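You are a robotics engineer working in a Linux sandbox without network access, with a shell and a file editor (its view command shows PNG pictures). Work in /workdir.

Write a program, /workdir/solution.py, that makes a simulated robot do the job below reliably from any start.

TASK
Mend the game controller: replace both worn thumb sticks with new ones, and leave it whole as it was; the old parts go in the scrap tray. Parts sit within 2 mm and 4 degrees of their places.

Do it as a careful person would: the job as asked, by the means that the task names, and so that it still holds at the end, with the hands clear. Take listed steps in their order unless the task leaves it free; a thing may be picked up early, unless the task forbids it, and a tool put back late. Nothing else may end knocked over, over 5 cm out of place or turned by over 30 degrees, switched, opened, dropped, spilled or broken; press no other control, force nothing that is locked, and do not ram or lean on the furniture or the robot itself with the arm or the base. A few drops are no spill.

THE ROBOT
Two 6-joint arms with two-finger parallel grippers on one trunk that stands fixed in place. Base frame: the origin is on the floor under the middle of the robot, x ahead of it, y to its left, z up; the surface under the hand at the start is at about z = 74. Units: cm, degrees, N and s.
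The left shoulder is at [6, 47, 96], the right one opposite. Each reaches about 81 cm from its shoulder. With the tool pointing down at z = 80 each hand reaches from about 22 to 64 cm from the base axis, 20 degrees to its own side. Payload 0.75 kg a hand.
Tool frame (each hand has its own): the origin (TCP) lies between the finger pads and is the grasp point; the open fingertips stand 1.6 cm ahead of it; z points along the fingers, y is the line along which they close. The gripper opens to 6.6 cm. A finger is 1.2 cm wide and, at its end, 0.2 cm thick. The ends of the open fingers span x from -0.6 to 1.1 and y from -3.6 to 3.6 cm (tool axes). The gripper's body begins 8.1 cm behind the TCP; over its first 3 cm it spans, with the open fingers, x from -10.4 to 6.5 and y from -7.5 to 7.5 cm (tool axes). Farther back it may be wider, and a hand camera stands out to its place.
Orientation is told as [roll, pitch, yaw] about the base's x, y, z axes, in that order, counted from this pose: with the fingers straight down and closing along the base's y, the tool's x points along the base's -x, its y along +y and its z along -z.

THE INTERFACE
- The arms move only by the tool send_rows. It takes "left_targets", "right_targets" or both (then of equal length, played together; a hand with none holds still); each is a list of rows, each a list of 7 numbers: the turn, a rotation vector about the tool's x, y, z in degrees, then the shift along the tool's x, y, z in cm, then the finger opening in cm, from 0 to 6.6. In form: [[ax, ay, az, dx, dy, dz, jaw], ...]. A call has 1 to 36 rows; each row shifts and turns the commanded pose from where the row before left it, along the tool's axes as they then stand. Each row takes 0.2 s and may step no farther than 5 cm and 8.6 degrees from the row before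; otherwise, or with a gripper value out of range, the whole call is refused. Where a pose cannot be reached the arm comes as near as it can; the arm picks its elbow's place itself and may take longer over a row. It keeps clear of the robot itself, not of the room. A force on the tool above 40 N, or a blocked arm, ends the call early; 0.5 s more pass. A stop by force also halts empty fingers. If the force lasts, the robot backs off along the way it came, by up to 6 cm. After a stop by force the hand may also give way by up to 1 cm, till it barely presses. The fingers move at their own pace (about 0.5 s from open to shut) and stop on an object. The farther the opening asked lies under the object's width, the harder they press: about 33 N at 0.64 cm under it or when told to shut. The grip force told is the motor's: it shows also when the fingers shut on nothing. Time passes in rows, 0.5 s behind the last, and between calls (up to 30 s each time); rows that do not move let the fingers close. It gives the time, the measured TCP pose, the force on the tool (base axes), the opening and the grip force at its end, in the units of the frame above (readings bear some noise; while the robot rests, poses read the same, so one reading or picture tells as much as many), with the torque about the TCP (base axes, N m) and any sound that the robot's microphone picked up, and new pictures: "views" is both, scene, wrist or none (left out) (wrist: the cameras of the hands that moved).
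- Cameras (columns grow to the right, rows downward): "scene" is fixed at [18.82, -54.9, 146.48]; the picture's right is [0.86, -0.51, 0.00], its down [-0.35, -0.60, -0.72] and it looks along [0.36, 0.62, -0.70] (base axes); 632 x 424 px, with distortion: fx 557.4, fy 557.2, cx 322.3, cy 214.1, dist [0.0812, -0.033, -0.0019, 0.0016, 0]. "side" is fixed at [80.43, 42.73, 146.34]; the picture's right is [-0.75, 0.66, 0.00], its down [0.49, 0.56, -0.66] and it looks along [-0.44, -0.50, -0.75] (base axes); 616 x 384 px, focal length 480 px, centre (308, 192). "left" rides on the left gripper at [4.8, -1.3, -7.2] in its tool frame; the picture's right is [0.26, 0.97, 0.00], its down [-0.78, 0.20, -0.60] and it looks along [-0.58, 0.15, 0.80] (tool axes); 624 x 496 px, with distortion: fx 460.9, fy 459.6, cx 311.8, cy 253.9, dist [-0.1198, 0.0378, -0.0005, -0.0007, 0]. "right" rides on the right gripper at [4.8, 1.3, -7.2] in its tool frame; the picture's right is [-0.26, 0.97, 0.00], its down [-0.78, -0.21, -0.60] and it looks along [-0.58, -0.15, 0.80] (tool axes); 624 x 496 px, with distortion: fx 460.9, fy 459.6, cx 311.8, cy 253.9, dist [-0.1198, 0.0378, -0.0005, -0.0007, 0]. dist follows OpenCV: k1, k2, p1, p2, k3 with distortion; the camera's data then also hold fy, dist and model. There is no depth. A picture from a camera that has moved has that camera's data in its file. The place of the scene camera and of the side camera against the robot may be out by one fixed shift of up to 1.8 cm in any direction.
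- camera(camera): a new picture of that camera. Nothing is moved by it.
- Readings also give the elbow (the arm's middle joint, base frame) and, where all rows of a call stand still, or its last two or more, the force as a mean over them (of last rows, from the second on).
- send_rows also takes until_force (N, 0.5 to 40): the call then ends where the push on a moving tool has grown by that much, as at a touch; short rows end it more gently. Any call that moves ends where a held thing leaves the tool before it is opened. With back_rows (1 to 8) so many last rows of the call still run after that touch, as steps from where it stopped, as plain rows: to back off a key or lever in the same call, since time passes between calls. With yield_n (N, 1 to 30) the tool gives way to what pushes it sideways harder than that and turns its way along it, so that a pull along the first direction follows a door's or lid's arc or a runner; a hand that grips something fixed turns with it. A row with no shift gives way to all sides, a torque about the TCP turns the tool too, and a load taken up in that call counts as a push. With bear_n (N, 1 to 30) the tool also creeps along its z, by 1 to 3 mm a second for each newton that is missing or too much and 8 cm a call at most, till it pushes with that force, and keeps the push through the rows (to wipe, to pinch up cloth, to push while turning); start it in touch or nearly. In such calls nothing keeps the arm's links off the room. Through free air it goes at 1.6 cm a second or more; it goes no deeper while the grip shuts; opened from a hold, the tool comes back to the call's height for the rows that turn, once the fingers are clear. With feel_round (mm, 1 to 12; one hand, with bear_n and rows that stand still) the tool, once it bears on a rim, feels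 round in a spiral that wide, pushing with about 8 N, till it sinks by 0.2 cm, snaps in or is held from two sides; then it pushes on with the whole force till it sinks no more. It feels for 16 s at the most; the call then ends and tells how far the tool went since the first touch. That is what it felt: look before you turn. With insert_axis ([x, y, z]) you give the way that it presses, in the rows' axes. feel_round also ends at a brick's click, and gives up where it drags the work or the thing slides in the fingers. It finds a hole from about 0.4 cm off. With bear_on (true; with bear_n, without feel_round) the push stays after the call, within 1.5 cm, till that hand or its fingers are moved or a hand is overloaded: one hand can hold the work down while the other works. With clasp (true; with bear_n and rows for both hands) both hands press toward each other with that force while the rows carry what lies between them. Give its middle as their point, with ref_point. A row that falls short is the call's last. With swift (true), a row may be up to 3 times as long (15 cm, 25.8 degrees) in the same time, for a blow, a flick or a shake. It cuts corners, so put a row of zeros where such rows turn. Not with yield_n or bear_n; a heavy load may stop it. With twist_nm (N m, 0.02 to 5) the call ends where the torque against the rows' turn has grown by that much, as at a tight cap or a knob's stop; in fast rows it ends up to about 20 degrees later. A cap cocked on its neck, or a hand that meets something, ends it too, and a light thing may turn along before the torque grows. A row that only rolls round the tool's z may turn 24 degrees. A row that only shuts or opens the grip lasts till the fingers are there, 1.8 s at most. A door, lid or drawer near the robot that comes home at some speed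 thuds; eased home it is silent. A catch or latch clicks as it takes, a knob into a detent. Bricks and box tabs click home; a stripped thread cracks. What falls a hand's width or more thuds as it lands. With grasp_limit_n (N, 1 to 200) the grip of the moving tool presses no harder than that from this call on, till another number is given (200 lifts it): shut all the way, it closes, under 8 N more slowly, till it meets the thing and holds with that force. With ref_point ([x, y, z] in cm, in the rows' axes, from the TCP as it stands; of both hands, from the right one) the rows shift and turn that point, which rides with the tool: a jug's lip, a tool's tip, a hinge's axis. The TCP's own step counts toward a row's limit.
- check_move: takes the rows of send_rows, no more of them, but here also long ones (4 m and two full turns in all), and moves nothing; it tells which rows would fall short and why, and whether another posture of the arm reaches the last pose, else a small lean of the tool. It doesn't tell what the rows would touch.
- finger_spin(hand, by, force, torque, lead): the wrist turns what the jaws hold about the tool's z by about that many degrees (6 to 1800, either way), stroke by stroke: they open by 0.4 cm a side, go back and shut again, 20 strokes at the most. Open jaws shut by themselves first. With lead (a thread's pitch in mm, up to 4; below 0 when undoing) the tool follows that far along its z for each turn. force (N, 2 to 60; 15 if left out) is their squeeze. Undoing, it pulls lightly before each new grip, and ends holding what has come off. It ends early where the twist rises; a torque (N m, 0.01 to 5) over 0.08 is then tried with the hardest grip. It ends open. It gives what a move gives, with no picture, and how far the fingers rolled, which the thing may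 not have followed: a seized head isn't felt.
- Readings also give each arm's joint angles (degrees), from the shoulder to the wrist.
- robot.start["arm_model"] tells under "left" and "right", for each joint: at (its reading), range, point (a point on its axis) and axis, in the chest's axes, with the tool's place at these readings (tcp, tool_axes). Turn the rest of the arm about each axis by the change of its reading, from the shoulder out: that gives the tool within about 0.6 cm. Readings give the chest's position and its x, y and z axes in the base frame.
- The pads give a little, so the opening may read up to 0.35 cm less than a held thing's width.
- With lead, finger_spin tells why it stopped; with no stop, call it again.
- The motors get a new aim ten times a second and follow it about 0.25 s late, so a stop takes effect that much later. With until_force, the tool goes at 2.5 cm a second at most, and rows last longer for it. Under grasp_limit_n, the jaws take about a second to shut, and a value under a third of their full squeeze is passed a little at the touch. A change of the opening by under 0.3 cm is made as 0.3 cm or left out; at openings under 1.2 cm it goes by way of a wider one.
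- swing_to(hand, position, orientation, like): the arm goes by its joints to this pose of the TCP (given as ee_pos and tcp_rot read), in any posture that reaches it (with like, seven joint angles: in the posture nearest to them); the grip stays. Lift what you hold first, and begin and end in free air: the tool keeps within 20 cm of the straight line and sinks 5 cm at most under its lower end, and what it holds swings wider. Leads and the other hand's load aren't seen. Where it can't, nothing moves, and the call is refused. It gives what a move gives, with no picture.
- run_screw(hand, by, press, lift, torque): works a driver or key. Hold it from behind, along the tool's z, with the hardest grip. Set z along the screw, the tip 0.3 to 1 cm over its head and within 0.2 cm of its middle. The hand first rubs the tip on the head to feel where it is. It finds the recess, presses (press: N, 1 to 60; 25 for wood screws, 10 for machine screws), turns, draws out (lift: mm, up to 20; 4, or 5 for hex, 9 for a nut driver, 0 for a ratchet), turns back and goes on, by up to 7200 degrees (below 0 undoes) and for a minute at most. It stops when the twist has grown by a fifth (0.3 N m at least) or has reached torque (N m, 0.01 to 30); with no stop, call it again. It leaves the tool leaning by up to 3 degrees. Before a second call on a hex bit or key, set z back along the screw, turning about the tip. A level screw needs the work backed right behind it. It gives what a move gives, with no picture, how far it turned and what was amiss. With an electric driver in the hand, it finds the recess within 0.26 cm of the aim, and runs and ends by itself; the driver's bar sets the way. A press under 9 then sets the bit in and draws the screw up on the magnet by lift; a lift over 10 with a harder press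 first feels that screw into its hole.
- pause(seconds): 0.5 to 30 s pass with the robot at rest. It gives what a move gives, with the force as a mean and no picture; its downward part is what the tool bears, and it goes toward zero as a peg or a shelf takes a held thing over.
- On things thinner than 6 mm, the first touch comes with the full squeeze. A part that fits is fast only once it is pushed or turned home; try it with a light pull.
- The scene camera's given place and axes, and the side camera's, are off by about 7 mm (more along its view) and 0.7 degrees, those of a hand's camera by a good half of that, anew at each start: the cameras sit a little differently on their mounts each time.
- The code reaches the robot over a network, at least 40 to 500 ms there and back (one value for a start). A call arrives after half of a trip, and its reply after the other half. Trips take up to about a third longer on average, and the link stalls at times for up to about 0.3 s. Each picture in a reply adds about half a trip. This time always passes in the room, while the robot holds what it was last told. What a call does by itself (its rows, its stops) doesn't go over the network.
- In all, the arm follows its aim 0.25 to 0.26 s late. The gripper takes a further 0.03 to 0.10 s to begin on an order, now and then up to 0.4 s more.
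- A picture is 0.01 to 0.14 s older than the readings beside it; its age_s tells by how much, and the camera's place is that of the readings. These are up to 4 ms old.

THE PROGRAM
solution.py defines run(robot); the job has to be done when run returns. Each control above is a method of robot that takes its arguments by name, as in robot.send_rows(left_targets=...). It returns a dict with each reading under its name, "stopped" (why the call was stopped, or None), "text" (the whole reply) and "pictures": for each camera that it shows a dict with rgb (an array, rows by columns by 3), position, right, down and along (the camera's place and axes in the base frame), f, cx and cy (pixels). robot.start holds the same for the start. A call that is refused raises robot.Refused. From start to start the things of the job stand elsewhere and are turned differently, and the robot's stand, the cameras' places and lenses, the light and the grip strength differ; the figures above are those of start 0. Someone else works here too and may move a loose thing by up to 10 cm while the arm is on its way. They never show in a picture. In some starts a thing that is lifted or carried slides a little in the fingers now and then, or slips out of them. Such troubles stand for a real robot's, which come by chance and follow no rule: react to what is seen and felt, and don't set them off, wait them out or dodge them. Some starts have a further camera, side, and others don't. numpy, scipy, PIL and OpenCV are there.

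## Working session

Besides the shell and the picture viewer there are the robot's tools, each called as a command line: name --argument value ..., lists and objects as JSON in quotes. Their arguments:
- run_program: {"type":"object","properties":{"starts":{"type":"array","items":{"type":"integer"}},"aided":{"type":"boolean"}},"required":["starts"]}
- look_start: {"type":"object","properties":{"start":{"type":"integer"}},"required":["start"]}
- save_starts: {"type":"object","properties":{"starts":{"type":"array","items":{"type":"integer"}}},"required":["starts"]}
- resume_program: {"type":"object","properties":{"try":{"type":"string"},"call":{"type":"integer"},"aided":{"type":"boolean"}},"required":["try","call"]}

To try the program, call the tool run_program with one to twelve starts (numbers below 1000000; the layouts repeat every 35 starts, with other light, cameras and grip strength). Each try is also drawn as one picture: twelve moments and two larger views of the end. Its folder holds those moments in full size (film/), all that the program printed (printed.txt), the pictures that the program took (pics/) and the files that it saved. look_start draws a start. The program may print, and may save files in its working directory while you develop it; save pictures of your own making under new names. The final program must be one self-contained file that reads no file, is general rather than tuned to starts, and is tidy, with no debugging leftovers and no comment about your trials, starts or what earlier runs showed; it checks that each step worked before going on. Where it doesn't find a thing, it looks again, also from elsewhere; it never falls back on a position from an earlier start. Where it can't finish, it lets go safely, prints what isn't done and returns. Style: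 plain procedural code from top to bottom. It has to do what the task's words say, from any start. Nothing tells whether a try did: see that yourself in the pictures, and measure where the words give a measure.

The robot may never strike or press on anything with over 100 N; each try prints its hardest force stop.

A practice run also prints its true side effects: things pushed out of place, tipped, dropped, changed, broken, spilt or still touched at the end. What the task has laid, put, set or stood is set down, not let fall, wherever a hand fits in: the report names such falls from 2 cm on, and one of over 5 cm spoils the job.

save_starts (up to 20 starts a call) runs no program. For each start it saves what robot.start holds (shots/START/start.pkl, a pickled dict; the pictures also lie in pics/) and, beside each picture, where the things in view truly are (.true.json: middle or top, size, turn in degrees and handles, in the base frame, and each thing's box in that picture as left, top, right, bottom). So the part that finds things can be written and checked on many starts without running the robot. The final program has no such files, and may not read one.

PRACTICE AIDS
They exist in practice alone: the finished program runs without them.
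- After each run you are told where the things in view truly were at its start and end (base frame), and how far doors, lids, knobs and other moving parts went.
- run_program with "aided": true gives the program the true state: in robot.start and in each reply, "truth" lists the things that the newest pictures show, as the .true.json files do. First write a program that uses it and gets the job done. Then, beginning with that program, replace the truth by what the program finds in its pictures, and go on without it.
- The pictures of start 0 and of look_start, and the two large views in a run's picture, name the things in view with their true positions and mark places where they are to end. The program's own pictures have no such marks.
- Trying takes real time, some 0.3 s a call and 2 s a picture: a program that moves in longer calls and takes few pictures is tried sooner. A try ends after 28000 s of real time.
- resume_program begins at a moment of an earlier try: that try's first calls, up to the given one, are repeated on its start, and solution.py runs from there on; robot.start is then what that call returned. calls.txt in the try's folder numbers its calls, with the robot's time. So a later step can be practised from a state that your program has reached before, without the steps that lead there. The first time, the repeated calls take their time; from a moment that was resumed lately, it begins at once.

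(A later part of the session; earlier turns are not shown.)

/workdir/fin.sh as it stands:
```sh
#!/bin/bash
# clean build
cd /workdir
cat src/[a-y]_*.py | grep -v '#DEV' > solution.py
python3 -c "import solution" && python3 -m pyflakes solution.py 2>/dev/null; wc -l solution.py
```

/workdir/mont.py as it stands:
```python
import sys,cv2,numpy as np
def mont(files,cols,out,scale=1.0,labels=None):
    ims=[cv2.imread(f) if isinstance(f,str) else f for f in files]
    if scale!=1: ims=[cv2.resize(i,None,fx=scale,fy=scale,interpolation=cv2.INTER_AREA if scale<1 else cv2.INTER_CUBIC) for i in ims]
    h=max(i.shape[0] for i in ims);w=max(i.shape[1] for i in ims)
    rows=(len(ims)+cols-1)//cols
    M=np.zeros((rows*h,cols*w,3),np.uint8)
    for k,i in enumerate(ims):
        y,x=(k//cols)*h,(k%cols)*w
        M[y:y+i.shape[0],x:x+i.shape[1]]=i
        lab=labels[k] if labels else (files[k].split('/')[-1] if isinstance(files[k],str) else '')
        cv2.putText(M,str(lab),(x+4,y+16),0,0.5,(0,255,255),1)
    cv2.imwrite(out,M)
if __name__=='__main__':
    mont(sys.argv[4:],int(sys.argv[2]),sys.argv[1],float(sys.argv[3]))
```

```bash
cd /workdir && cat src/g_act.py
```

```text
# ---------------------------------------------------------------- finding things

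SWEEP = {"left": [(44, 30), (44, 18), (44, 6), (44, -8), (61, -2), (63, 14), (63, 30), (32, 24), (32, 6)],
         "right": [(40, -8), (55, -8), (50, -22)]}


def viewpoint(hand, x, y):
    """A pose high over the table from which the hand's camera sees the place x, y beside the fingers."""
    side = 1 if hand == "left" else -1
    aim = np.array([x, y + 6 * side]) - SHOULDER[hand][:2]
    place = aim * min(1, 53 / norm(aim))
    return frame(turn(lean_to(np.r_[place - aim, 60])) @ pose(yaw=80 * side, pitch=32)[:3, :3],
                 (*(SHOULDER[hand][:2] + place), TABLE + 28))


def view_from_above(hand, x, y):
    use(hand)
    travel(hand, viewpoint(hand, x, y), 6.6)
    return take_picture(hand)


def seen_again(picture, name):
    """Where a stick stands in this picture, so that it is not taken for its twin."""
    T = see(picture, name, place_of(name), 2.5)
    if T is not None and name in S["lying"]:
        S["lying"][name] = T
    return place_of(name) if T is None else T


def search(name):
    """Find a thing on the table: where it was last, then all over the mat. A part that does not show by its
    colour is next sought as a fallen one, by its edges alone."""
    kind, last = kind_of(name), S["lying"].get(name)
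    views = [(hand, *place) for hand in (HANDS[::-1] if kind == "tray" else HANDS) for place in SWEEP[hand]]
    if last is not None:
        views.sort(key=lambda view: norm(last[:2, 3] - view[1:]) + 20 * (view[0] == "right" and S["holding"]))
        views.insert(0, (views[0][0], *last[:2, 3]))
    twins = [other for other in STICKS if other != name and kind_of(other) == kind and place_of(other) is not None]
    opened = name == "controller" and "plate" not in S["fitted"]
    for hand, x, y in views:
        picture = view_from_above(hand, x, y)
        if name in S["fallen"] or opened:
            taken = [(kind, seen_again(picture, twin)) for twin in twins]
            found = fallen_parts(picture, "board" if opened else kind, x, y, yaw_of(last), taken)
        else:
            found = [T for T in sightings(picture, kind) if all(apart(T, place_of(twin)) > 3 for twin in twins)]
        if found:
            T = found[0] if last is None else min(found, key=lambda T: apart(T, last))
            flipped = kind == "retainer" and twisted(T, last) > 90
            S["lying"][name] = (T if name in S["fallen"] else level(T, TABLE)) @ pose(yaw=180 * flipped)
            S["missed"].discard(name)
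            return
    if last is not None and kind != "tray":
        S["fallen"].add(name)
    raise Trouble(f"the {name} was not found")


def survey():
    """Find the tray, the controller and the new sticks, and map the free mat."""
    right, left = ([view_from_above(hand, *place) for place in SWEEP[hand][:7]] for hand in HANDS[::-1])
    for name, pictures in (("controller", right), ("tray", right), ("controller", left)):
        found = [(apart(T, eye_of(picture)), T) for picture in pictures for T in sightings(picture, name)]
        if found:
            S["lying"][name] = level(min(found, key=lambda f: f[0])[1], TABLE)
    sticks = []
    for seen in sorted((sightings(picture, "new") for picture in left), key=len, reverse=True):
        sticks += [T for T in seen if all(apart(T, other) > 4.5 for other in sticks)]
    S["lying"].update(zip(NEW, (level(T, TABLE) for T in sticks)))
    for name in ("controller", "tray", *NEW):
        if name not in S["lying"]:
            search(name)
    S["home"] = S["lying"]["controller"]
    map_table(*np.any([laid_flat(picture, 0)[1:] for picture in right + left], axis=0))
    dump(right + left)  #DEV


def see(picture, name, guess, reach=0.4, twist=0, hiding=(), turns=(0,)):
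    """Where a part is, be it on the table or in the controller. Gives None if it is not near the guess."""
    kind, others = kind_of(name), list(hiding)
    if name == "controller" or name in S["fitted"]:
        W = guess @ inv(SEAT[name])
        others += [(kind_of(other), W @ SEAT[other]) for other in S["fitted"] - {"plate", kind}]
        if kind != "retainer" and "plate" not in S["fitted"]:
            W = look(picture, "board", W, reach, twist, others=others)
            return None if W is None else W @ SEAT[name]
    return look(picture, kind, guess, reach, twist, others=others, turns=turns, askew=8 * (name in S["fallen"]))


def find(hand, name, guess, reach=0.4, twist=0, otherwise="missed"):
    """Look at a part that must be near the guess, and keep its place."""
    T = see(take_picture(hand), name, guess, reach, twist, turns=(0, 90) if name in NEW and not toppled(guess) else (0,))
    if T is None:
        S[otherwise].add("controller" if name in S["fitted"] else name)
        raise Trouble(f"the {name} is not where it was")
    if name in S["fitted"]:
        S["lying"]["controller"] = T @ inv(SEAT[name])
    else:
        S["lying"][name] = T
    return T


# ---------------------------------------------------------------- handling things

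def overhead(hand, G):
    """The upright pose high above G and nearer the shoulder, with the wrist turned as it is at G."""
    reach = G[:2, 3] - SHOULDER[hand][:2]
    T = pose(*SHOULDER[hand][:2] + reach * min(1, 43 / norm(reach)), TABLE + 24, yaw_of(G))
    return T @ pose(yaw=posture(hand, T)[1][5] - posture(hand, G)[1][5])


def travel(hand, G, jaw):
    """Take the empty hand to G: straight across if there is room, else by way of the open air."""
    A, B = (raised(T, max(0, TABLE + 6.5 - T[2, 3])) for T in (where(hand), G))
    obstacles = solids() + (holder(S["lying"]["controller"]) if S["holding"] and hand == "left" else [])
    routes = [A, B], [A, overhead(hand, A), overhead(hand, B), B]
    direct, round_about = (min(ease(hand, T, jaw, obstacles, 0.7) for ends in zip(route, route[1:])
                               for T in between(hand, *ends, 3)) for route in routes)
    S[hand]["jaw"] = jaw
    if "stopped" in move(hand, *routes[int(direct < min(0, round_about - 0.2))], G, step=3.5):
        raise Trouble(f"the {hand} hand was stopped on its way")


def use(hand):
    """Clear the way for one hand."""
    other = HANDS[hand == "left"]
    if hand == "right":
        let_go()
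    if not (other == "right" and S["holding"]) and apart(where(other), REST[other]) > 3:
        travel(other, REST[other], 6.6)


def hold():
    """The right hand grips a handle and presses the controller onto the table."""
    if S["holding"]:
        if push("right") < 10:
            shove("right", 18 - push("right"))
        return
    arrange()
    use("right")
    W = S["lying"]["controller"]
    travel("right", W @ pose(0.3, -2, 8) @ HOLD, 5.5)
    W = find("right", "controller", W, 2.5, 8)
    for back in (4, 1.5):
        move("right", W @ HOLD @ pose(z=back), step=1.5)
        W = find("right", "controller", W, 0.8)
    for _ in range(2):
        move("right", W @ HOLD, step=0.5)
    S["holding"] = True
    set_jaw("right", 0)
    if abs(opening("right") - 3.0) > 0.4:
        raise Trouble("the handle was not gripped")
    shove("right", 18)
    inspect(2.5)


def let_go():
    """The right hand leaves the handle, if it holds it."""
    if S["holding"]:
        S["holding"] = False
        shove("right", 1 - push("right"))
        set_jaw("right", 5.5)
        move("right", where("right") @ pose(z=3), raised(where("right") @ pose(z=3), 4), step=1)


def inspect(reach=0.4):
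    """Look at the controller from where the work on it is done."""
    W = S["lying"]["controller"]
    travel("left", W @ pose(0, 0, 6.5, 180, 20), S["left"]["jaw"])
    return find("left", "controller", W, reach, 8 if reach > 1 else 0)


def come_to(hand, G, tolerance):
    """Come down to G, and again till the hand is close enough to it."""
    for _ in range(4):
        approach(hand, G, -0.8)
        miss = gap(where(hand), G)[3:]
        if max(norm(miss[:2]), abs(miss[2])) < tolerance or miss[2] < -1:
            break
    if norm(miss) > 3 * tolerance:
        raise Trouble(f"the {hand} hand does not get to its part")


def grasp(hand, name, grip):
    """Close on a part, and measure how it sits in the hand."""
    jaw, width = openings(name, grip)
    guess = place_of(name)
    travel(hand, above(guess @ grip, 5), jaw)
    T = find(hand, name, guess, 1.6, 4)
    if norm(gap(guess, T)[:3]) > 45:
        raise Trouble(f"the {name} is turned otherwise than it seemed")
    come_to(hand, above(T @ grip, 2.2), 0.4)
    T = find(hand, name, T)
    come_to(hand, T @ grip, 0.17)
    set_jaw(hand, 0)
    say("   GRASPED", name, opening(hand), show(inv(T) @ where(hand)))  #DEV
    if not (2.1 < opening(hand) < 2.8 if toppled(T) else abs(opening(hand) - width) < 0.2):
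        raise Trouble(f"the {name} was not gripped")
    seen = see(take_picture(hand), name, T)
    S[hand].update(load=name, width=opening(hand), held=inv(where(hand)) @ (T if seen is None else seen))


def load_of(hand):
    """The pose of the part in the hand."""
    return where(hand) @ S[hand]["held"]


def placing(hand, T):
    """The hand's pose that brings its part to T."""
    return T @ inv(S[hand]["held"])


def check_load(hand):
    """Make sure that the part is still between the fingers."""
    name = S[hand]["load"]
    if abs(opening(hand) - S[hand]["width"]) > 0.35:
        S[hand]["load"] = None
        if name not in S["fitted"]:
            S["lying"][name] = level(load_of(hand), TABLE)
            S["fallen"].add(name)
        raise Trouble(f"the {name} slipped out of the fingers")


def look_at_load(hand):
    """Measure again how the part sits in the fingers. Gives the picture."""
    picture = take_picture(hand)
    check_load(hand)
    T = look(picture, kind_of(S[hand]["load"]), load_of(hand), 0, askew=4)
    if T is not None:
        S[hand]["held"] = inv(where(hand)) @ T
    return picture


def lowest(name, T):
    return points_of(name, T)[:, 2].min()


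def floor_under(name):
    """The table's height, as the hand that took the part has seen it."""
    return min(lowest(name, S["lying"][name]), S["lying"]["controller"][2, 3] + 1)


def carry_over(hand, target):
    """Take the held part over the target, all the way no higher than the things under it need."""
    name, held, obstacles = S[hand]["load"], S[hand]["held"], []
    floor = floor_under(name)
    for other in S["lying"].keys() - {name}:
        doubt = 0 if other == "controller" and S["holding"] else 1.3
        obstacles += [(T, B + box(-doubt, doubt, -doubt, doubt, 0, 0)) for T, B in solids_of(other, level(S["lying"][other], floor))]
    way, needed = [where(hand), *between(hand, where(hand), placing(hand, target), 1.5)], []
    for G in way:
        points = points_of(name, G @ held)
        lifts = floor - points[:, 2].min() + np.linspace(1.5, 4.8, 12)
        needed.append(G[2, 3] + next((dz for dz in lifts if clearance(points + (0, 0, dz), obstacles) > 0.95), lifts[-1]))
    needed[0], needed[-1] = max(needed[0], way[0][2, 3]), max(needed[-1], way[-1][2, 3])
    way = [raised(G, max(z - max(abs(k - n) - 1, 0) for n, z in enumerate(needed)) - G[2, 3]) for k, G in enumerate(way)]
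    say("   CARRY", name, np.array([lowest(name, G @ held) - floor for G in way]).round(1))  #DEV
    for path, step in ((way[:1], 0.8), (way[1:], 2)):
        heard = move(hand, *path, step=step, flowing=True)
        check_load(hand)
        if "stopped" in heard:
            raise Trouble(f"the {hand} hand was stopped while it carried the {name}")


def lower(hand):
    """Go down till the held part bears, then take the weight off it."""
    for _ in range(14):
        z = where(hand)[2, 3]
        slide(hand, -0.5)
        short = where(hand)[2, 3] - z + 0.5
        if short > 0.3:
            slide(hand, short)
            return


def release(hand, least=3.2):
    """Open the fingers and lift them straight off. The short first lift shows where the hand drifts to."""
    G = where(hand)
    S[hand]["load"] = None
    set_jaw(hand, float(np.clip(opening(hand) + 1.5, least, 6.6)))
    move(hand, raised(G, 0.8), step=0.4)
    move(hand, raised(G, 1.2), raised(G, 4.5), step=0.8)


def set_down(hand, spot):
    """Carry the held part to the spot, put it down, let go, and see that it lies there."""
    name = S[hand]["load"]
    carry_over(hand, spot)
    look_at_load(hand)
    move(hand, placing(hand, raised(spot, 1.5)), placing(hand, raised(spot, 1.0)), step=0.5)
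    check_load(hand)
    lower(hand)
    S["lying"][name] = level(load_of(hand), load_of(hand)[2, 3])
    release(hand)
    if name not in S["fallen"]:
        find(hand, name, S["lying"][name], otherwise="fallen")


def shift(name, plan, value):
    """Carry a lying part as planned."""
    if value < -2:
        raise Trouble(f"there is no way to move the {name}")
    hand, grip, spot = plan
    say("SHIFT", name, hand, show(grip), show(S["lying"][name]), "->", show(spot), value)  #DEV
    use(hand)
    grasp(hand, name, grip)
    set_down(hand, raised(spot, floor_under(name) - lowest(name, spot)))


def plan_in_stages(name, spots, yaws):
    """Plan to carry a stick to one of the spots. If it lies badly for that, first carry it to the middle
    of the mat, where both hands can get at it."""
    plan = plan_shift(name, spots())
    if plan[1] < -1:
        middle = free_spots(name, pose(40, 0, TABLE), yaws, solids(name), HANDS)
        shift(name, *plan_shift(name, (T for T in middle if apart(T, S["lying"][name]) > 3)))
        plan = plan_shift(name, spots())
    return plan


def lay_ready(name, W, kept):
    """See that a part is out of the way and lies so that the left hand can fit it."""
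    T = S["lying"][name]
    if clearance(points_of(name, T), kept) > 1.5 and plan_fitting(name, T, W)[1] > (-0.5 if name in NEW else -1.2):
        return
    yaws = yaw_of(W) + np.array([0, 180, -30, 150, 90, -90])

    def spots():
        free = free_spots(name, S["lying"][name], yaws[:4], solids(name) + kept)
        return (T for T in free if plan_fitting(name, T, W, [0])[1] >= 0.3)
    shift(name, *plan_in_stages(name, spots, yaws))


def arrange():
    """Lay the new sticks ready, and the controller where both hands can get at it."""
    start, W = S["lying"]["controller"], plan_work()
    if W is None:
        raise Trouble("there is no room to work on the controller")
    say("WORK", show(start), "->", show(W), work_ease(W))  #DEV
    way = [moved(start, t * gap(start, W)) for t in np.linspace(0, 1, 5)]
    for name in NEW:
        if name not in S["fitted"]:
            lay_ready(name, W, holder(W) + [solid for T in way for solid in solids_of("controller", T)])
    if W is not start:
        shift("controller", *plan_shift("controller", [W]))


def plan_relaying(name):
    """Plan to lay a fallen part on the free mat. A toppled stick is turned 70 degrees toward standing,
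    which from its side is enough; if that cannot be reached, it is first laid where it can."""
    T, W = S["lying"][name], S["lying"]["controller"]
    obstacles = solids(name) + holder(W)
    if not toppled(T):
        return plan_shift(name, free_spots(name, level(T, W[2, 3]), yaw_of(T) + np.array([0, -30, 30, -90, 90]), obstacles))
    grips = carrying_grips(name)[:2]
    middle = pose(38, np.clip(T[1, 3], -10, 10), T[2, 3])
    standing = free_spots(name, middle, range(0, 360, 30), obstacles)
    plan = plan_shift(name, (spot @ pose(pitch=tilt_of(T) - 70) for spot in standing), grips)
    if plan[1] > -1:
        return plan
    lying = (spot @ pose(pitch=tilt_of(T)) for spot in free_spots(name, middle, range(0, 360, 30), obstacles))
    handy = (spot for spot in lying if any(ease(hand, spot @ G, 4.4, obstacles) > 0.5 for hand in HANDS for G in grips))
    return plan_shift(name, handy)


def retrieve(name):
    """Find a part that has fallen, and see that it lies upright with room round it, or in its place.
    If it lies too close to another part to be gripped, that part is moved."""
    let_go()
    for _ in range(6):
        search(name)
        T, W = S["lying"][name], S["lying"]["controller"]
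        if name in GATE and apart(T, W @ SEAT[name]) < 2:
            use("left")
            travel("left", W @ pose(0, 0, 7.5, 180, 20), 6.6)
            if find("left", name, T, 1.6, 4)[2, 3] < (W @ SEAT[name])[2, 3] + 0.8:
                S["fitted"].add(name)
                del S["lying"][name]
                break
        elif name in WORN and in_tray(name):
            break
        elif tilt_of(T) < 12 and clearance(points_of(name, T), solids(name)) > 0.5:
            S["lying"][name] = level(T, TABLE)
            break
        plan = plan_relaying(name)
        nearest = min(S["lying"].keys() - {name, "tray"}, key=lambda other: clearance(points_of(name, T), solids_of(other, S["lying"][other])))
        if plan[1] >= -2 or name == "controller":
            shift(name, *plan)
        elif nearest == "controller":
            spots = free_spots("controller", W, WORK_YAWS, solids("controller"))
            shift("controller", *plan_shift("controller", (T for T in spots if work_ease(T) > -0.5)))
        else:
            shift(nearest, *plan_relaying(nearest))
    else:
        raise Trouble(f"the {name} does not come to lie upright")
    S["fallen"].remove(name)
```

```bash
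cd /workdir && ./fin.sh && cp solution.py final_v3.py && rm -rf src_v7 && cp -r src src_v7 && grep -n -i "say(\|truth\|dump(\|keep(\|shown(\|trace(\|report(" solution.py
```

```text
1700 solution.py
```

run_program --starts '[248,249,250,251,252,253,254,255,256,257,258,259]'

```text
start 248: the program ran to its end; ended at 689 s after 427 calls; force stops 0; side effects: none; picture: runs/062_start248/film.png
truly, at the start (base frame, cm): game controller middle [37.9, -3.3, 75.1], turned -113.0 degrees; new thumb stick middle [46.8, 11.5, 75.3], turned 81.0 degrees; new thumb stick middle [50.0, 18.8, 75.3], turned 73.0 degrees; stick retainer middle [39.8, -4.1, 75.7], turned -113.0 degrees; controller faceplate middle [40.1, -4.2, 76.1], turned -113.0 degrees; worn thumb stick middle [40.7, -2.0, 76.6], turned -113.0 degrees; worn thumb stick middle [38.9, -6.2, 76.6], turned -113.0 degrees; scrap top [55.1, 0.3, 74.4], turned 9.0 degrees; scrap tray middle [55.1, 0.3, 75.4], turned 9.0 degrees; cloth tray middle [46.8, -40.0, 75.1], turned -90.0 degrees; phone frame middle [37.6, 46.0, 75.4], turned -90.0 degrees; flat battery middle [46.8, 46.0, 75.4], turned -90.0 degrees; large parts rest middle [46.8, 46.0, 74.9], turned -90.0 degrees
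truly, at the end (base frame, cm): game controller middle [37.5, -3.1, 75.1], turned -113.0 degrees; new thumb stick middle [40.3, -1.8, 76.6], turned 67.0 degrees; new thumb stick middle [38.5, -6.0, 76.6], turned 67.0 degrees; controller faceplate middle [39.7, -4.0, 76.1], turned -113.0 degrees; worn thumb stick middle [57.1, 2.4, 75.7], turned -82.0 degrees; worn thumb stick middle [52.7, 1.8, 75.7], turned -82.0 degrees; scrap top [55.1, 0.3, 74.4], turned 9.0 degrees; phone frame middle [37.6, 46.0, 75.4], turned -90.0 degrees; cloth tray middle [46.8, -40.0, 75.1], turned -90.0 degrees; flat battery middle [46.8, 46.0, 75.4], turned -90.0 degrees; large parts rest middle [46.8, 46.0, 74.9], turned -90.0 degrees; phone back shell middle [56.0, 46.0, 75.5], turned -90.0 degrees
Trouble: the retainer was not gripped.
Both thumb sticks are replaced, and the worn ones are in the scrap tray.

start 249: the program ran to its end; ended at 832 s after 480 calls; force stops 0; side effects: none; picture: runs/062_start249/film.png
truly, at the start (base frame, cm): game controller middle [36.1, 3.0, 75.1], turned -129.0 degrees; new thumb stick middle [50.2, 9.2, 75.3], turned 103.0 degrees; new thumb stick middle [39.1, -11.0, 75.3], turned -33.0 degrees; stick retainer middle [37.7, 1.7, 75.7], turned -129.0 degrees; controller faceplate middle [37.9, 1.5, 76.1], turned -129.0 degrees; worn thumb stick middle [39.1, 3.5, 76.6], turned -129.0 degrees; worn thumb stick middle [36.3, -0.1, 76.6], turned -129.0 degrees; scrap top [43.8, -22.0, 74.4], turned -90.0 degrees; scrap tray middle [43.8, -22.0, 75.4], turned -90.0 degrees; controller leaflet middle [65.9, -5.6, 87.3], turned -91.0 degrees; cloth tray middle [36.8, -45.0, 75.1], turned -90.0 degrees; phone frame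 middle [27.6, 41.0, 75.4], turned -90.0 degrees
truly, at the end (base frame, cm): game controller middle [38.8, 0.5, 75.1], turned -104.0 degrees; new thumb stick middle [50.2, 9.2, 75.3], turned 103.0 degrees; new thumb stick middle [27.2, 7.3, 75.3], turned -131.0 degrees; stick retainer middle [51.8, 17.2, 74.4], turned -103.0 degrees; controller faceplate middle [44.1, 17.1, 74.6], turned -103.0 degrees; worn thumb stick middle [41.5, 2.6, 76.4], turned 75.0 degrees; worn thumb stick middle [48.7, 0.7, 75.3], turned -87.0 degrees; scrap top [43.8, -22.0, 74.4], turned -90.0 degrees; flat battery middle [36.8, 41.0, 75.4], turned -90.0 degrees; phone frame middle [27.6, 41.0, 75.4], turned -90.0 degrees; large parts rest middle [36.8, 41.0, 74.9], turned -90.0 degrees; cloth tray middle [36.8, -45.0, 75.1], turned -90.0 degrees; phone back shell middle [46.0, 41.0, 75.5], turned -90.0 degrees; scrap tray middle [43.8, -22.0, 75.4], turned -90.0 degrees; phone leaflet middle [64.7, 61.5, 87.3], turned -90.0 degrees
Trouble: the plate does not come loose.
Trouble: the worn 2 does not come loose.
Trouble: the worn 2 was not gripped.
Trouble: the worn 2 was not gripped.
Trouble: the worn 2 was not gripped.
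Trouble: the worn 2 was not gripped.
Trouble: the worn 2 was not gripped.
Trouble: the worn 2 was not gripped.
Trouble: the worn 2 was not gripped.
Trouble: the worn 2 was not gripped.
Trouble: the worn 2 was not gripped.
Not done: take the worn 2 off; put the new 1 on; put the new 2 on; put the retainer on; put the plate on; put the worn 1 in the tray; put the worn 2 in the tray; put the controller back

start 250: the program ran to its end; ended at 644 s after 417 calls; force stops 0; side effects: none; picture: runs/062_start250/film.png
truly, at the start (base frame, cm): game controller middle [34.2, 13.2, 75.1], turned -141.0 degrees; new thumb stick middle [54.5, 6.0, 75.3], turned 159.0 degrees; new thumb stick middle [56.2, 16.9, 75.3], turned 22.0 degrees; stick retainer middle [35.5, 11.6, 75.7], turned -141.0 degrees; controller faceplate middle [35.7, 11.3, 76.1], turned -141.0 degrees; worn thumb stick middle [37.3, 13.0, 76.6], turned -141.0 degrees; worn thumb stick middle [33.7, 10.1, 76.6], turned -141.0 degrees; scrap top [45.6, -6.2, 74.4], turned -157.0 degrees; scrap tray middle [45.6, -6.2, 75.4], turned -157.0 degrees; phone frame middle [32.6, 46.0, 75.4], turned -90.0 degrees; flat battery middle [41.8, 46.0, 75.4], turned -90.0 degrees; large parts rest middle [41.8, 46.0, 74.9], turned -90.0 degrees; phone back shell middle [51.0, 46.0, 75.5], turned -90.0 degrees; cloth tray middle [41.8, -40.0, 75.1], turned -90.0 degrees; controller leaflet middle [74.1, 4.3, 87.3], turned -86.0 degrees
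truly, at the end (base frame, cm): game controller middle [34.3, 12.6, 75.1], turned -141.0 degrees; new thumb stick middle [37.4, 12.4, 76.6], turned -141.0 degrees; new thumb stick middle [33.9, 9.5, 76.6], turned 39.0 degrees; stick retainer middle [35.6, 10.9, 75.7], turned -141.0 degrees; controller faceplate middle [35.8, 10.7, 76.1], turned -141.0 degrees; worn thumb stick middle [44.4, -9.4, 75.7], turned -112.0 degrees; worn thumb stick middle [46.7, -3.3, 75.7], turned -67.0 degrees; scrap top [45.6, -6.2, 74.4], turned -157.0 degrees; phone frame middle [32.6, 46.0, 75.4], turned -90.0 degrees; cloth tray middle [41.8, -40.0, 75.1], turned -90.0 degrees; flat battery middle [41.8, 46.0, 75.4], turned -90.0 degrees; large parts rest middle [41.8, 46.0, 74.9], turned -90.0 degrees; phone back shell middle [51.0, 46.0, 75.5], turned -90.0 degrees; scrap tray middle [45.6, -6.2, 75.4], turned -157.0 degrees
Both thumb sticks are replaced, and the worn ones are in the scrap tray.

start 251: the program ran to its end; ended at 664 s after 377 calls; force stops 0; side effects: none; picture: runs/062_start251/film.png
truly, at the start (base frame, cm): game controller middle [38.5, 15.2, 75.1], turned -35.0 degrees; new thumb stick middle [46.1, 30.7, 75.3], turned -22.0 degrees; new thumb stick middle [29.7, 37.2, 75.3], turned -138.0 degrees; stick retainer middle [39.7, 17.0, 75.7], turned -35.0 degrees; controller faceplate middle [39.9, 17.2, 76.1], turned -35.0 degrees; worn thumb stick middle [37.8, 18.3, 76.6], turned -35.0 degrees; worn thumb stick middle [41.6, 15.6, 76.6], turned -35.0 degrees; scrap top [43.8, -7.0, 74.4], turned -90.0 degrees; flat battery middle [36.8, 56.0, 75.4], turned -90.0 degrees; phone frame middle [27.6, 56.0, 75.4], turned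 -90.0 degrees; large parts rest middle [36.8, 56.0, 74.9], turned -90.0 degrees; scrap tray middle [43.8, -7.0, 75.4], turned -90.0 degrees; phone back shell middle [46.0, 56.0, 75.5], turned -90.0 degrees; cloth tray middle [36.8, -30.0, 75.1], turned -90.0 degrees
truly, at the end (base frame, cm): game controller middle [37.7, 15.3, 75.1], turned -36.0 degrees; new thumb stick middle [40.8, 15.7, 76.6], turned 144.0 degrees; new thumb stick middle [37.1, 18.4, 76.6], turned -36.0 degrees; stick retainer middle [39.0, 17.0, 75.7], turned -36.0 degrees; controller faceplate middle [39.2, 17.3, 76.1], turned -36.0 degrees; worn thumb stick middle [46.2, -9.7, 75.7], turned -136.0 degrees; worn thumb stick middle [42.3, -5.8, 75.7], turned -134.0 degrees; scrap top [44.0, -7.3, 74.4], turned -90.0 degrees; cloth tray middle [36.8, -30.0, 75.1], turned -90.0 degrees; flat battery middle [36.8, 56.0, 75.4], turned -90.0 degrees; phone frame middle [27.6, 56.0, 75.4], turned -90.0 degrees; large parts rest middle [36.8, 56.0, 74.9], turned -90.0 degrees; phone back shell middle [46.0, 56.0, 75.5], turned -90.0 degrees; scrap tray middle [44.0, -7.3, 75.4], turned -90.0 degrees
Both thumb sticks are replaced, and the worn ones are in the scrap tray.

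start 252: the program ran to its end; ended at 597 s after 365 calls; force stops 0; side effects: none; picture: runs/062_start252/film.png
truly, at the start (base frame, cm): game controller middle [43.8, 13.4, 75.1], turned -95.0 degrees; new thumb stick middle [55.5, 34.1, 75.3], turned 63.0 degrees; new thumb stick middle [49.0, 27.2, 75.3], turned 47.0 degrees; stick retainer middle [45.9, 13.2, 75.7], turned -95.0 degrees; controller faceplate middle [46.2, 13.2, 76.1], turned -95.0 degrees; worn thumb stick middle [46.1, 15.5, 76.6], turned -95.0 degrees; worn thumb stick middle [45.7, 11.0, 76.6], turned -95.0 degrees; scrap top [53.8, -17.0, 74.4], turned -90.0 degrees; flat battery middle [46.8, 46.0, 75.4], turned -90.0 degrees; phone frame middle [37.6, 46.0, 75.4], turned -90.0 degrees; large parts rest middle [46.8, 46.0, 74.9], turned -90.0 degrees; phone back shell middle [56.0, 46.0, 75.5], turned -90.0 degrees; scrap tray middle [53.8, -17.0, 75.4], turned -90.0 degrees; cloth tray middle [46.8, -40.0, 75.1], turned -90.0 degrees; controller leaflet middle [75.8, 0.9, 87.3], turned -90.0 degrees
truly, at the end (base frame, cm): game controller middle [44.2, 13.4, 75.1], turned -97.0 degrees; new thumb stick middle [46.6, 15.4, 76.6], turned 83.0 degrees; new thumb stick middle [46.0, 10.8, 76.6], turned 83.0 degrees; controller faceplate middle [46.6, 13.0, 76.1], turned -97.0 degrees; worn thumb stick middle [51.6, -19.0, 75.7], turned -180.0 degrees; worn thumb stick middle [55.7, -14.6, 75.7], turned -90.0 degrees; scrap top [53.8, -17.0, 74.4], turned -90.0 degrees; phone frame middle [37.6, 46.0, 75.4], turned -90.0 degrees; flat battery middle [46.8, 46.0, 75.4], turned -90.0 degrees; cloth tray middle [46.8, -40.0, 75.1], turned -90.0 degrees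; large parts rest middle [46.8, 46.0, 74.9], turned -90.0 degrees; phone back shell middle [56.0, 46.0, 75.5], turned -90.0 degrees; scrap tray middle [53.8, -17.0, 75.4], turned -90.0 degrees
Both thumb sticks are replaced, and the worn ones are in the scrap tray.

start 253: the program ran to its end; ended at 708 s after 428 calls; force stops 0; side effects: none; picture: runs/062_start253/film.png
truly, at the start (base frame, cm): game controller middle [35.2, -8.8, 75.1], turned -101.0 degrees; new thumb stick middle [44.9, 24.3, 75.3], turned -42.0 degrees; new thumb stick middle [44.5, 17.4, 75.3], turned -122.0 degrees; controller faceplate middle [37.5, -9.3, 76.1], turned -101.0 degrees; worn thumb stick middle [37.7, -7.0, 76.6], turned -101.0 degrees; worn thumb stick middle [36.8, -11.5, 76.6], turned -101.0 degrees; scrap top [43.8, -27.0, 74.4], turned -90.0 degrees; scrap tray middle [43.8, -27.0, 75.4], turned -90.0 degrees; controller leaflet middle [62.8, 7.4, 87.3], turned -87.0 degrees; flat battery middle [36.8, 36.0, 75.4], turned -90.0 degrees; phone back shell middle [46.0, 36.0, 75.5], turned -90.0 degrees; large parts rest middle [36.8, 36.0, 74.9], turned -90.0 degrees; phone frame middle [27.6, 36.0, 75.4], turned -90.0 degrees; cloth tray middle [36.8, -50.0, 75.1], turned -90.0 degrees
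truly, at the end (base frame, cm): game controller middle [34.5, -8.8, 75.1], turned -102.0 degrees; new thumb stick middle [37.0, -7.0, 76.6], turned 78.0 degrees; new thumb stick middle [36.0, -11.5, 76.6], turned -102.0 degrees; stick retainer middle [36.5, -9.2, 75.7], turned -102.0 degrees; controller faceplate middle [36.8, -9.3, 76.1], turned -102.0 degrees; worn thumb stick middle [46.1, -28.7, 75.7], turned 135.0 degrees; worn thumb stick middle [41.8, -24.4, 75.7], turned -45.0 degrees; scrap top [43.8, -27.0, 74.4], turned -90.0 degrees; flat battery middle [36.8, 36.0, 75.4], turned -90.0 degrees; phone frame middle [27.6, 36.0, 75.4], turned -90.0 degrees; large parts rest middle [36.8, 36.0, 74.9], turned -90.0 degrees; phone back shell middle [46.0, 36.0, 75.5], turned -90.0 degrees; scrap tray middle [43.8, -27.0, 75.4], turned -90.0 degrees; cloth tray middle [36.8, -50.0, 75.1], turned -90.0 degrees; phone leaflet middle [64.7, 56.5, 87.3], turned -90.0 degrees; controller leaflet middle [62.8, 7.4, 87.3], turned -88.0 degrees
Trouble: the worn 1 is not where it was.
Both thumb sticks are replaced, and the worn ones are in the scrap tray.

start 254: the program ran to its end; ended at 565 s after 339 calls; force stops 0; side effects: none; picture: runs/062_start254/film.png
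truly, at the start (base frame, cm): game controller middle [40.3, 6.4, 75.1], turned -89.0 degrees; new thumb stick middle [50.7, 21.2, 75.3], turned -167.0 degrees; new thumb stick middle [37.3, 26.2, 75.3], turned -28.0 degrees; stick retainer middle [42.4, 6.5, 75.7], turned -89.0 degrees; controller faceplate middle [42.7, 6.5, 76.1], turned -89.0 degrees; worn thumb stick middle [42.3, 8.8, 76.6], turned -89.0 degrees; worn thumb stick middle [42.4, 4.2, 76.6], turned -89.0 degrees; scrap top [53.8, -12.0, 74.4], turned -90.0 degrees; phone frame middle [37.6, 51.0, 75.4], turned -90.0 degrees; scrap tray middle [53.8, -12.0, 75.4], turned -90.0 degrees; flat battery middle [46.8, 51.0, 75.4], turned -90.0 degrees; large parts rest middle [46.8, 51.0, 74.9], turned -90.0 degrees; phone back shell middle [56.0, 51.0, 75.5], turned -90.0 degrees; cloth tray middle [46.8, -35.0, 75.1], turned -90.0 degrees
truly, at the end (base frame, cm): game controller middle [40.6, 6.7, 75.1], turned -89.0 degrees; new thumb stick middle [42.7, 4.4, 76.6], turned -89.0 degrees; new thumb stick middle [42.7, 9.0, 76.6], turned 91.0 degrees; stick retainer middle [42.7, 6.7, 75.7], turned -89.0 degrees; controller faceplate middle [43.0, 6.7, 76.1], turned -90.0 degrees; worn thumb stick middle [56.6, -13.4, 75.7], turned -135.0 degrees; worn thumb stick middle [51.7, -9.3, 75.7], turned -45.0 degrees; scrap top [54.0, -11.9, 74.4], turned -90.0 degrees; phone frame middle [37.6, 51.0, 75.4], turned -90.0 degrees; cloth tray middle [46.8, -35.0, 75.1], turned -90.0 degrees; flat battery middle [46.8, 51.0, 75.4], turned -90.0 degrees; large parts rest middle [46.8, 51.0, 74.9], turned -90.0 degrees; phone back shell middle [56.0, 51.0, 75.5], turned -90.0 degrees; scrap tray middle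 [54.0, -11.9, 75.4], turned -90.0 degrees
Both thumb sticks are replaced, and the worn ones are in the scrap tray.

start 255: the program ran to its end; ended at 683 s after 399 calls; force stops 0; side effects: none; picture: runs/062_start255/film.png
truly, at the start (base frame, cm): game controller middle [40.3, 5.6, 75.1], turned -55.0 degrees; new thumb stick middle [42.9, 24.3, 75.3], turned 153.0 degrees; new thumb stick middle [35.3, 19.7, 75.3], turned 4.0 degrees; stick retainer middle [42.1, 6.8, 75.7], turned -55.0 degrees; controller faceplate middle [42.3, 7.0, 76.1], turned -55.0 degrees; worn thumb stick middle [40.7, 8.7, 76.6], turned -55.0 degrees; worn thumb stick middle [43.4, 5.0, 76.6], turned -55.0 degrees; scrap top [43.8, -12.0, 74.4], turned -90.0 degrees; scrap tray middle [43.8, -12.0, 75.4], turned -90.0 degrees; controller leaflet middle [65.8, 14.2, 87.3], turned -89.0 degrees; cloth tray middle [36.8, -35.0, 75.1], turned -90.0 degrees
truly, at the end (base frame, cm): game controller middle [40.2, 4.9, 75.1], turned -57.0 degrees; new thumb stick middle [43.2, 4.1, 76.6], turned -56.0 degrees; new thumb stick middle [40.7, 7.9, 76.6], turned 123.0 degrees; stick retainer middle [41.9, 6.0, 75.7], turned -57.0 degrees; controller faceplate middle [42.2, 6.2, 76.1], turned -57.0 degrees; worn thumb stick middle [41.5, -14.2, 75.7], turned -126.0 degrees; worn thumb stick middle [46.5, -14.0, 75.7], turned -135.0 degrees; scrap top [43.8, -12.0, 74.4], turned -90.0 degrees; cloth tray middle [36.8, -35.0, 75.1], turned -90.0 degrees; flat battery middle [36.8, 51.0, 75.4], turned -90.0 degrees; phone frame middle [27.6, 51.0, 75.4], turned -90.0 degrees; large parts rest middle [36.8, 51.0, 74.9], turned -90.0 degrees; phone back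 shell middle [46.0, 51.0, 75.5], turned -90.0 degrees; scrap tray middle [43.8, -12.0, 75.4], turned -90.0 degrees; controller leaflet middle [65.8, 14.2, 87.3], turned -89.0 degrees
Both thumb sticks are replaced, and the worn ones are in the scrap tray.

start 256: the program ran to its end; ended at 725 s after 440 calls; force stops 0; side effects: none; picture: runs/062_start256/film.png
truly, at the start (base frame, cm): game controller middle [35.9, -4.7, 75.1], turned -100.0 degrees; new thumb stick middle [45.1, 15.2, 75.3], turned -111.0 degrees; new thumb stick middle [51.1, -5.4, 75.3], turned -36.0 degrees; stick retainer middle [37.9, -5.0, 75.7], turned -100.0 degrees; controller faceplate middle [38.2, -5.1, 76.1], turned -100.0 degrees; worn thumb stick middle [38.3, -2.8, 76.6], turned -100.0 degrees; worn thumb stick middle [37.5, -7.3, 76.6], turned -100.0 degrees; scrap top [43.8, -22.0, 74.4], turned -90.0 degrees; scrap tray middle [43.8, -22.0, 75.4], turned -90.0 degrees; cloth tray middle [36.8, -45.0, 75.1], turned -90.0 degrees; controller leaflet middle [66.8, -6.4, 87.3], turned -95.0 degrees; flat battery middle [36.8, 41.0, 75.4], turned -90.0 degrees; phone frame middle [27.6, 41.0, 75.4], turned -90.0 degrees; large parts rest middle [36.8, 41.0, 74.9], turned -90.0 degrees; phone back shell middle [46.0, 41.0, 75.5], turned -90.0 degrees
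truly, at the end (base frame, cm): game controller middle [35.3, -5.0, 75.1], turned -100.0 degrees; new thumb stick middle [37.8, -3.1, 76.6], turned -100.0 degrees; new thumb stick middle [37.0, -7.7, 76.6], turned -99.0 degrees; stick retainer middle [37.4, -5.4, 75.7], turned -100.0 degrees; controller faceplate middle [37.7, -5.5, 76.1], turned -100.0 degrees; worn thumb stick middle [46.2, -24.0, 75.7], turned -135.0 degrees; worn thumb stick middle [42.0, -19.6, 75.7], turned -180.0 degrees; scrap top [43.8, -22.0, 74.4], turned -90.0 degrees; flat battery middle [36.8, 41.0, 75.4], turned -90.0 degrees; phone frame middle [27.6, 41.0, 75.4], turned -90.0 degrees; large parts rest middle [36.8, 41.0, 74.9], turned -90.0 degrees; cloth tray middle [36.8, -45.0, 75.1], turned -90.0 degrees; phone back shell middle [46.0, 41.0, 75.5], turned -90.0 degrees; scrap tray middle [43.8, -22.0, 75.4], turned -90.0 degrees; phone leaflet middle [64.7, 61.5, 87.3], turned -90.0 degrees
Trouble: the retainer is not where it was.
Both thumb sticks are replaced, and the worn ones are in the scrap tray.

start 257: the program ran to its end; ended at 773 s after 418 calls; force stops 0; side effects: none; picture: runs/062_start257/film.png
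truly, at the start (base frame, cm): game controller middle [38.2, 17.8, 75.1], turned -72.0 degrees; new thumb stick middle [53.4, 21.1, 75.3], turned -146.0 degrees; new thumb stick middle [59.1, 20.5, 75.3], turned 42.0 degrees; stick retainer middle [40.2, 18.5, 75.7], turned -72.0 degrees; controller faceplate middle [40.5, 18.6, 76.1], turned -72.0 degrees; worn thumb stick middle [39.5, 20.7, 76.6], turned -72.0 degrees; worn thumb stick middle [40.9, 16.3, 76.6], turned -72.0 degrees; scrap top [51.1, -2.9, 74.4], turned 83.0 degrees; scrap tray middle [51.1, -2.9, 75.4], turned 83.0 degrees; phone frame middle [37.6, 51.0, 75.4], turned -90.0 degrees; flat battery middle [46.8, 51.0, 75.4], turned -90.0 degrees; large parts rest middle [46.8, 51.0, 74.9], turned -90.0 degrees; cloth tray middle [46.8, -35.0, 75.1], turned -90.0 degrees; phone back shell middle [56.0, 51.0, 75.5], turned -90.0 degrees
truly, at the end (base frame, cm): game controller middle [38.9, 18.7, 75.1], turned -72.0 degrees; new thumb stick middle [40.2, 21.5, 76.6], turned -71.0 degrees; new thumb stick middle [41.6, 17.2, 76.6], turned 108.0 degrees; stick retainer middle [40.9, 19.3, 75.7], turned -71.0 degrees; controller faceplate middle [41.2, 19.4, 76.1], turned -72.0 degrees; worn thumb stick middle [52.9, -5.7, 75.7], turned -98.0 degrees; worn thumb stick middle [49.4, -0.5, 75.7], turned -141.0 degrees; scrap top [51.1, -2.9, 74.4], turned 83.0 degrees; cloth tray middle [46.8, -35.0, 75.1], turned -90.0 degrees; phone frame middle [37.6, 51.0, 75.4], turned -90.0 degrees; flat battery middle [46.8, 51.0, 75.4], turned -90.0 degrees; large parts rest middle [46.8, 51.0, 74.9], turned -90.0 degrees; phone back shell middle [56.0, 51.0, 75.5], turned -90.0 degrees
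Trouble: the left hand does not get to its part.
Trouble: the worn 1 is not where it was.
Both thumb sticks are replaced, and the worn ones are in the scrap tray.

start 258: the program ran to its end; ended at 1005 s after 490 calls; force stops 0; side effects: none; picture: runs/062_start258/film.png
truly, at the start (base frame, cm): game controller middle [52.1, 23.2, 75.1], turned -16.0 degrees; new thumb stick middle [41.1, 5.3, 75.3], turned -42.0 degrees; new thumb stick middle [51.6, 7.2, 75.3], turned 138.0 degrees; stick retainer middle [52.7, 25.3, 75.7], turned -16.0 degrees; controller faceplate middle [52.8, 25.5, 76.1], turned -16.0 degrees; worn thumb stick middle [50.5, 25.9, 76.6], turned -16.0 degrees; worn thumb stick middle [54.9, 24.6, 76.6], turned -16.0 degrees; scrap top [53.8, -12.0, 74.4], turned -90.0 degrees; flat battery middle [46.8, 51.0, 75.4], turned -90.0 degrees; large parts rest middle [46.8, 51.0, 74.9], turned -90.0 degrees; phone frame middle [37.6, 51.0, 75.4], turned -90.0 degrees; phone back shell middle [56.0, 51.0, 75.5], turned -90.0 degrees; scrap tray middle [53.8, -12.0, 75.4], turned -90.0 degrees; controller leaflet middle [77.4, 17.8, 87.3], turned -83.0 degrees; cloth tray middle [46.8, -35.0, 75.1], turned -90.0 degrees
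truly, at the end (base frame, cm): game controller middle [52.0, 22.9, 75.1], turned -16.0 degrees; new thumb stick middle [54.8, 24.3, 76.6], turned 165.0 degrees; new thumb stick middle [50.4, 25.5, 76.6], turned -16.0 degrees; stick retainer middle [52.6, 24.9, 75.7], turned -15.0 degrees; controller faceplate middle [52.7, 25.2, 76.1], turned -16.0 degrees; worn thumb stick middle [57.2, -13.8, 75.7], turned -136.0 degrees; worn thumb stick middle [52.4, -9.4, 75.7], turned -89.0 degrees; scrap top [53.8, -12.0, 74.4], turned -90.0 degrees; cloth tray middle [46.8, -35.0, 75.1], turned -90.0 degrees; phone frame middle [37.6, 51.0, 75.4], turned -90.0 degrees; flat battery middle [46.8, 51.0, 75.4], turned -90.0 degrees; large parts rest middle [46.8, 51.0, 74.9], turned -90.0 degrees; phone back shell middle [56.0, 51.0, 75.5], turned -90.0 degrees; scrap tray middle [53.8, -12.0, 75.4], turned -90.0 degrees
Trouble: the worn 1 is not where it was.
Both thumb sticks are replaced, and the worn ones are in the scrap tray.

start 259: the program ran to its end; ended at 457 s after 280 calls; force stops 0; side effects: none; picture: runs/062_start259/film.png
truly, at the start (base frame, cm): game controller middle [48.5, 15.0, 75.1], turned -61.0 degrees; new thumb stick middle [56.5, 27.7, 75.3], turned 156.0 degrees; new thumb stick middle [57.7, 32.8, 75.3], turned -177.0 degrees; stick retainer middle [50.4, 16.0, 75.7], turned -61.0 degrees; controller faceplate middle [50.6, 16.1, 76.1], turned -61.0 degrees; worn thumb stick middle [49.2, 18.0, 76.6], turned -61.0 degrees; worn thumb stick middle [51.5, 14.0, 76.6], turned -61.0 degrees; scrap top [58.8, -12.0, 74.4], turned -90.0 degrees; phone frame middle [42.6, 51.0, 75.4], turned -90.0 degrees; flat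 battery middle [51.8, 51.0, 75.4], turned -90.0 degrees; large parts rest middle [51.8, 51.0, 74.9], turned -90.0 degrees; phone back shell middle [61.0, 51.0, 75.5], turned -90.0 degrees; scrap tray middle [58.8, -12.0, 75.4], turned -90.0 degrees
truly, at the end (base frame, cm): game controller middle [47.2, 14.8, 75.1], turned -86.0 degrees; new thumb stick middle [49.1, 17.2, 76.6], turned 95.0 degrees; new thumb stick middle [49.4, 12.6, 76.6], turned -86.0 degrees; stick retainer middle [72.7, 27.4, 74.4], turned -73.0 degrees; controller faceplate middle [45.4, 32.1, 74.6], turned -171.0 degrees; worn thumb stick middle [59.8, 14.8, 75.3], turned -72.0 degrees; worn thumb stick middle [56.6, 8.5, 75.3], turned -73.0 degrees; scrap top [58.8, -12.0, 74.4], turned -90.0 degrees; phone frame middle [42.6, 51.0, 75.4], turned -90.0 degrees; cloth tray middle [51.8, -35.0, 75.1], turned -90.0 degrees; flat battery middle [51.8, 51.0, 75.4], turned -90.0 degrees; large parts rest middle [51.8, 51.0, 74.9], turned -90.0 degrees; phone back shell middle [61.0, 51.0, 75.5], turned -90.0 degrees; scrap tray middle [58.8, -12.0, 75.4], turned -90.0 degrees
Trouble: the retainer is not where it was.
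Trouble: there is no way to move the retainer.
Trouble: there is no way to move the retainer.
Trouble: there is no way to move the retainer.
Trouble: there is no way to move the retainer.
Trouble: there is no way to move the retainer.
Trouble: there is no way to move the retainer.
Trouble: there is no way to move the retainer.
Trouble: there is no way to move the retainer.
Trouble: there is no way to move the retainer.
Not done: put the retainer on; put the plate on; put the worn 1 in the tray; put the worn 2 in the tray; put the controller back
```

View /workdir/runs/062_start249/film.png

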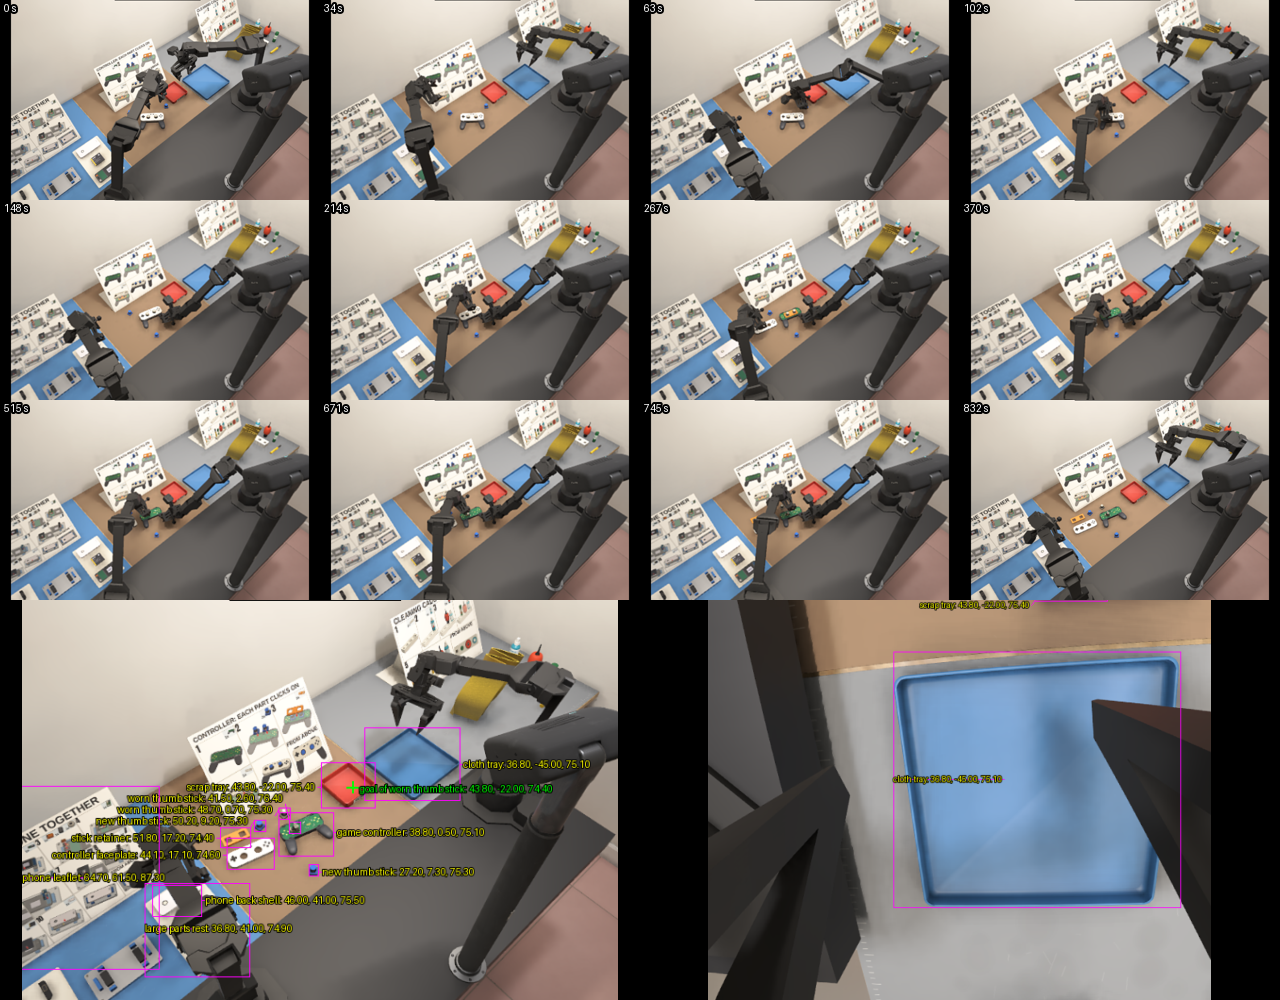

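```bash
cd /workdir && cat pv.py; ls runs/062_start249 runs/062_start249/pics | head -20; grep -n -i "heard\|pop\|snap" runs/062_start249/calls.txt | head -20; sed -n 1,5p runs/062_start249/calls.txt | cut -c1-400
```

```text
# pv.py run-dir first last [cols scale] : montage of the program's pictures, labelled with call and time
import sys,glob,json
from mont import mont
d,a,b=sys.argv[1],int(sys.argv[2]),int(sys.argv[3])
cols,scale=(int(sys.argv[4]),float(sys.argv[5])) if len(sys.argv)>4 else (5,0.5)
num=lambda f:int(f.split('/')[-1].split('_')[0])
fs=[f for f in sorted(glob.glob(d+'/pics/*.png'),key=num) if num(f)>0]
calls=[l.split() for l in open(d+'/calls.txt') if 'camera' in l]
z=[(f,c) for f,c in zip(fs,calls) if a<=int(c[0])<=b]
print(len(fs),len(calls),len(z))
mont([f for f,c in z],cols,'v/a.png',scale,[f"c{c[0]} {c[1]}s {f.split('/')[-1][:-4]}" for f,c in z])
runs/062_start249:
calls.txt
film
film.png
pics
printed.txt
solution.py

runs/062_start249/pics:
000_left.json
000_left.png
000_right.json
000_right.png
000_scene.json
000_scene.png
000_side.json
000_side.png
001_left.json
001_left.png
002_right.json
1 0.2 s camera
2 0.6 s camera
3 6.1 s send_rows
4 11.7 s send_rows
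5 11.9 s camera
```

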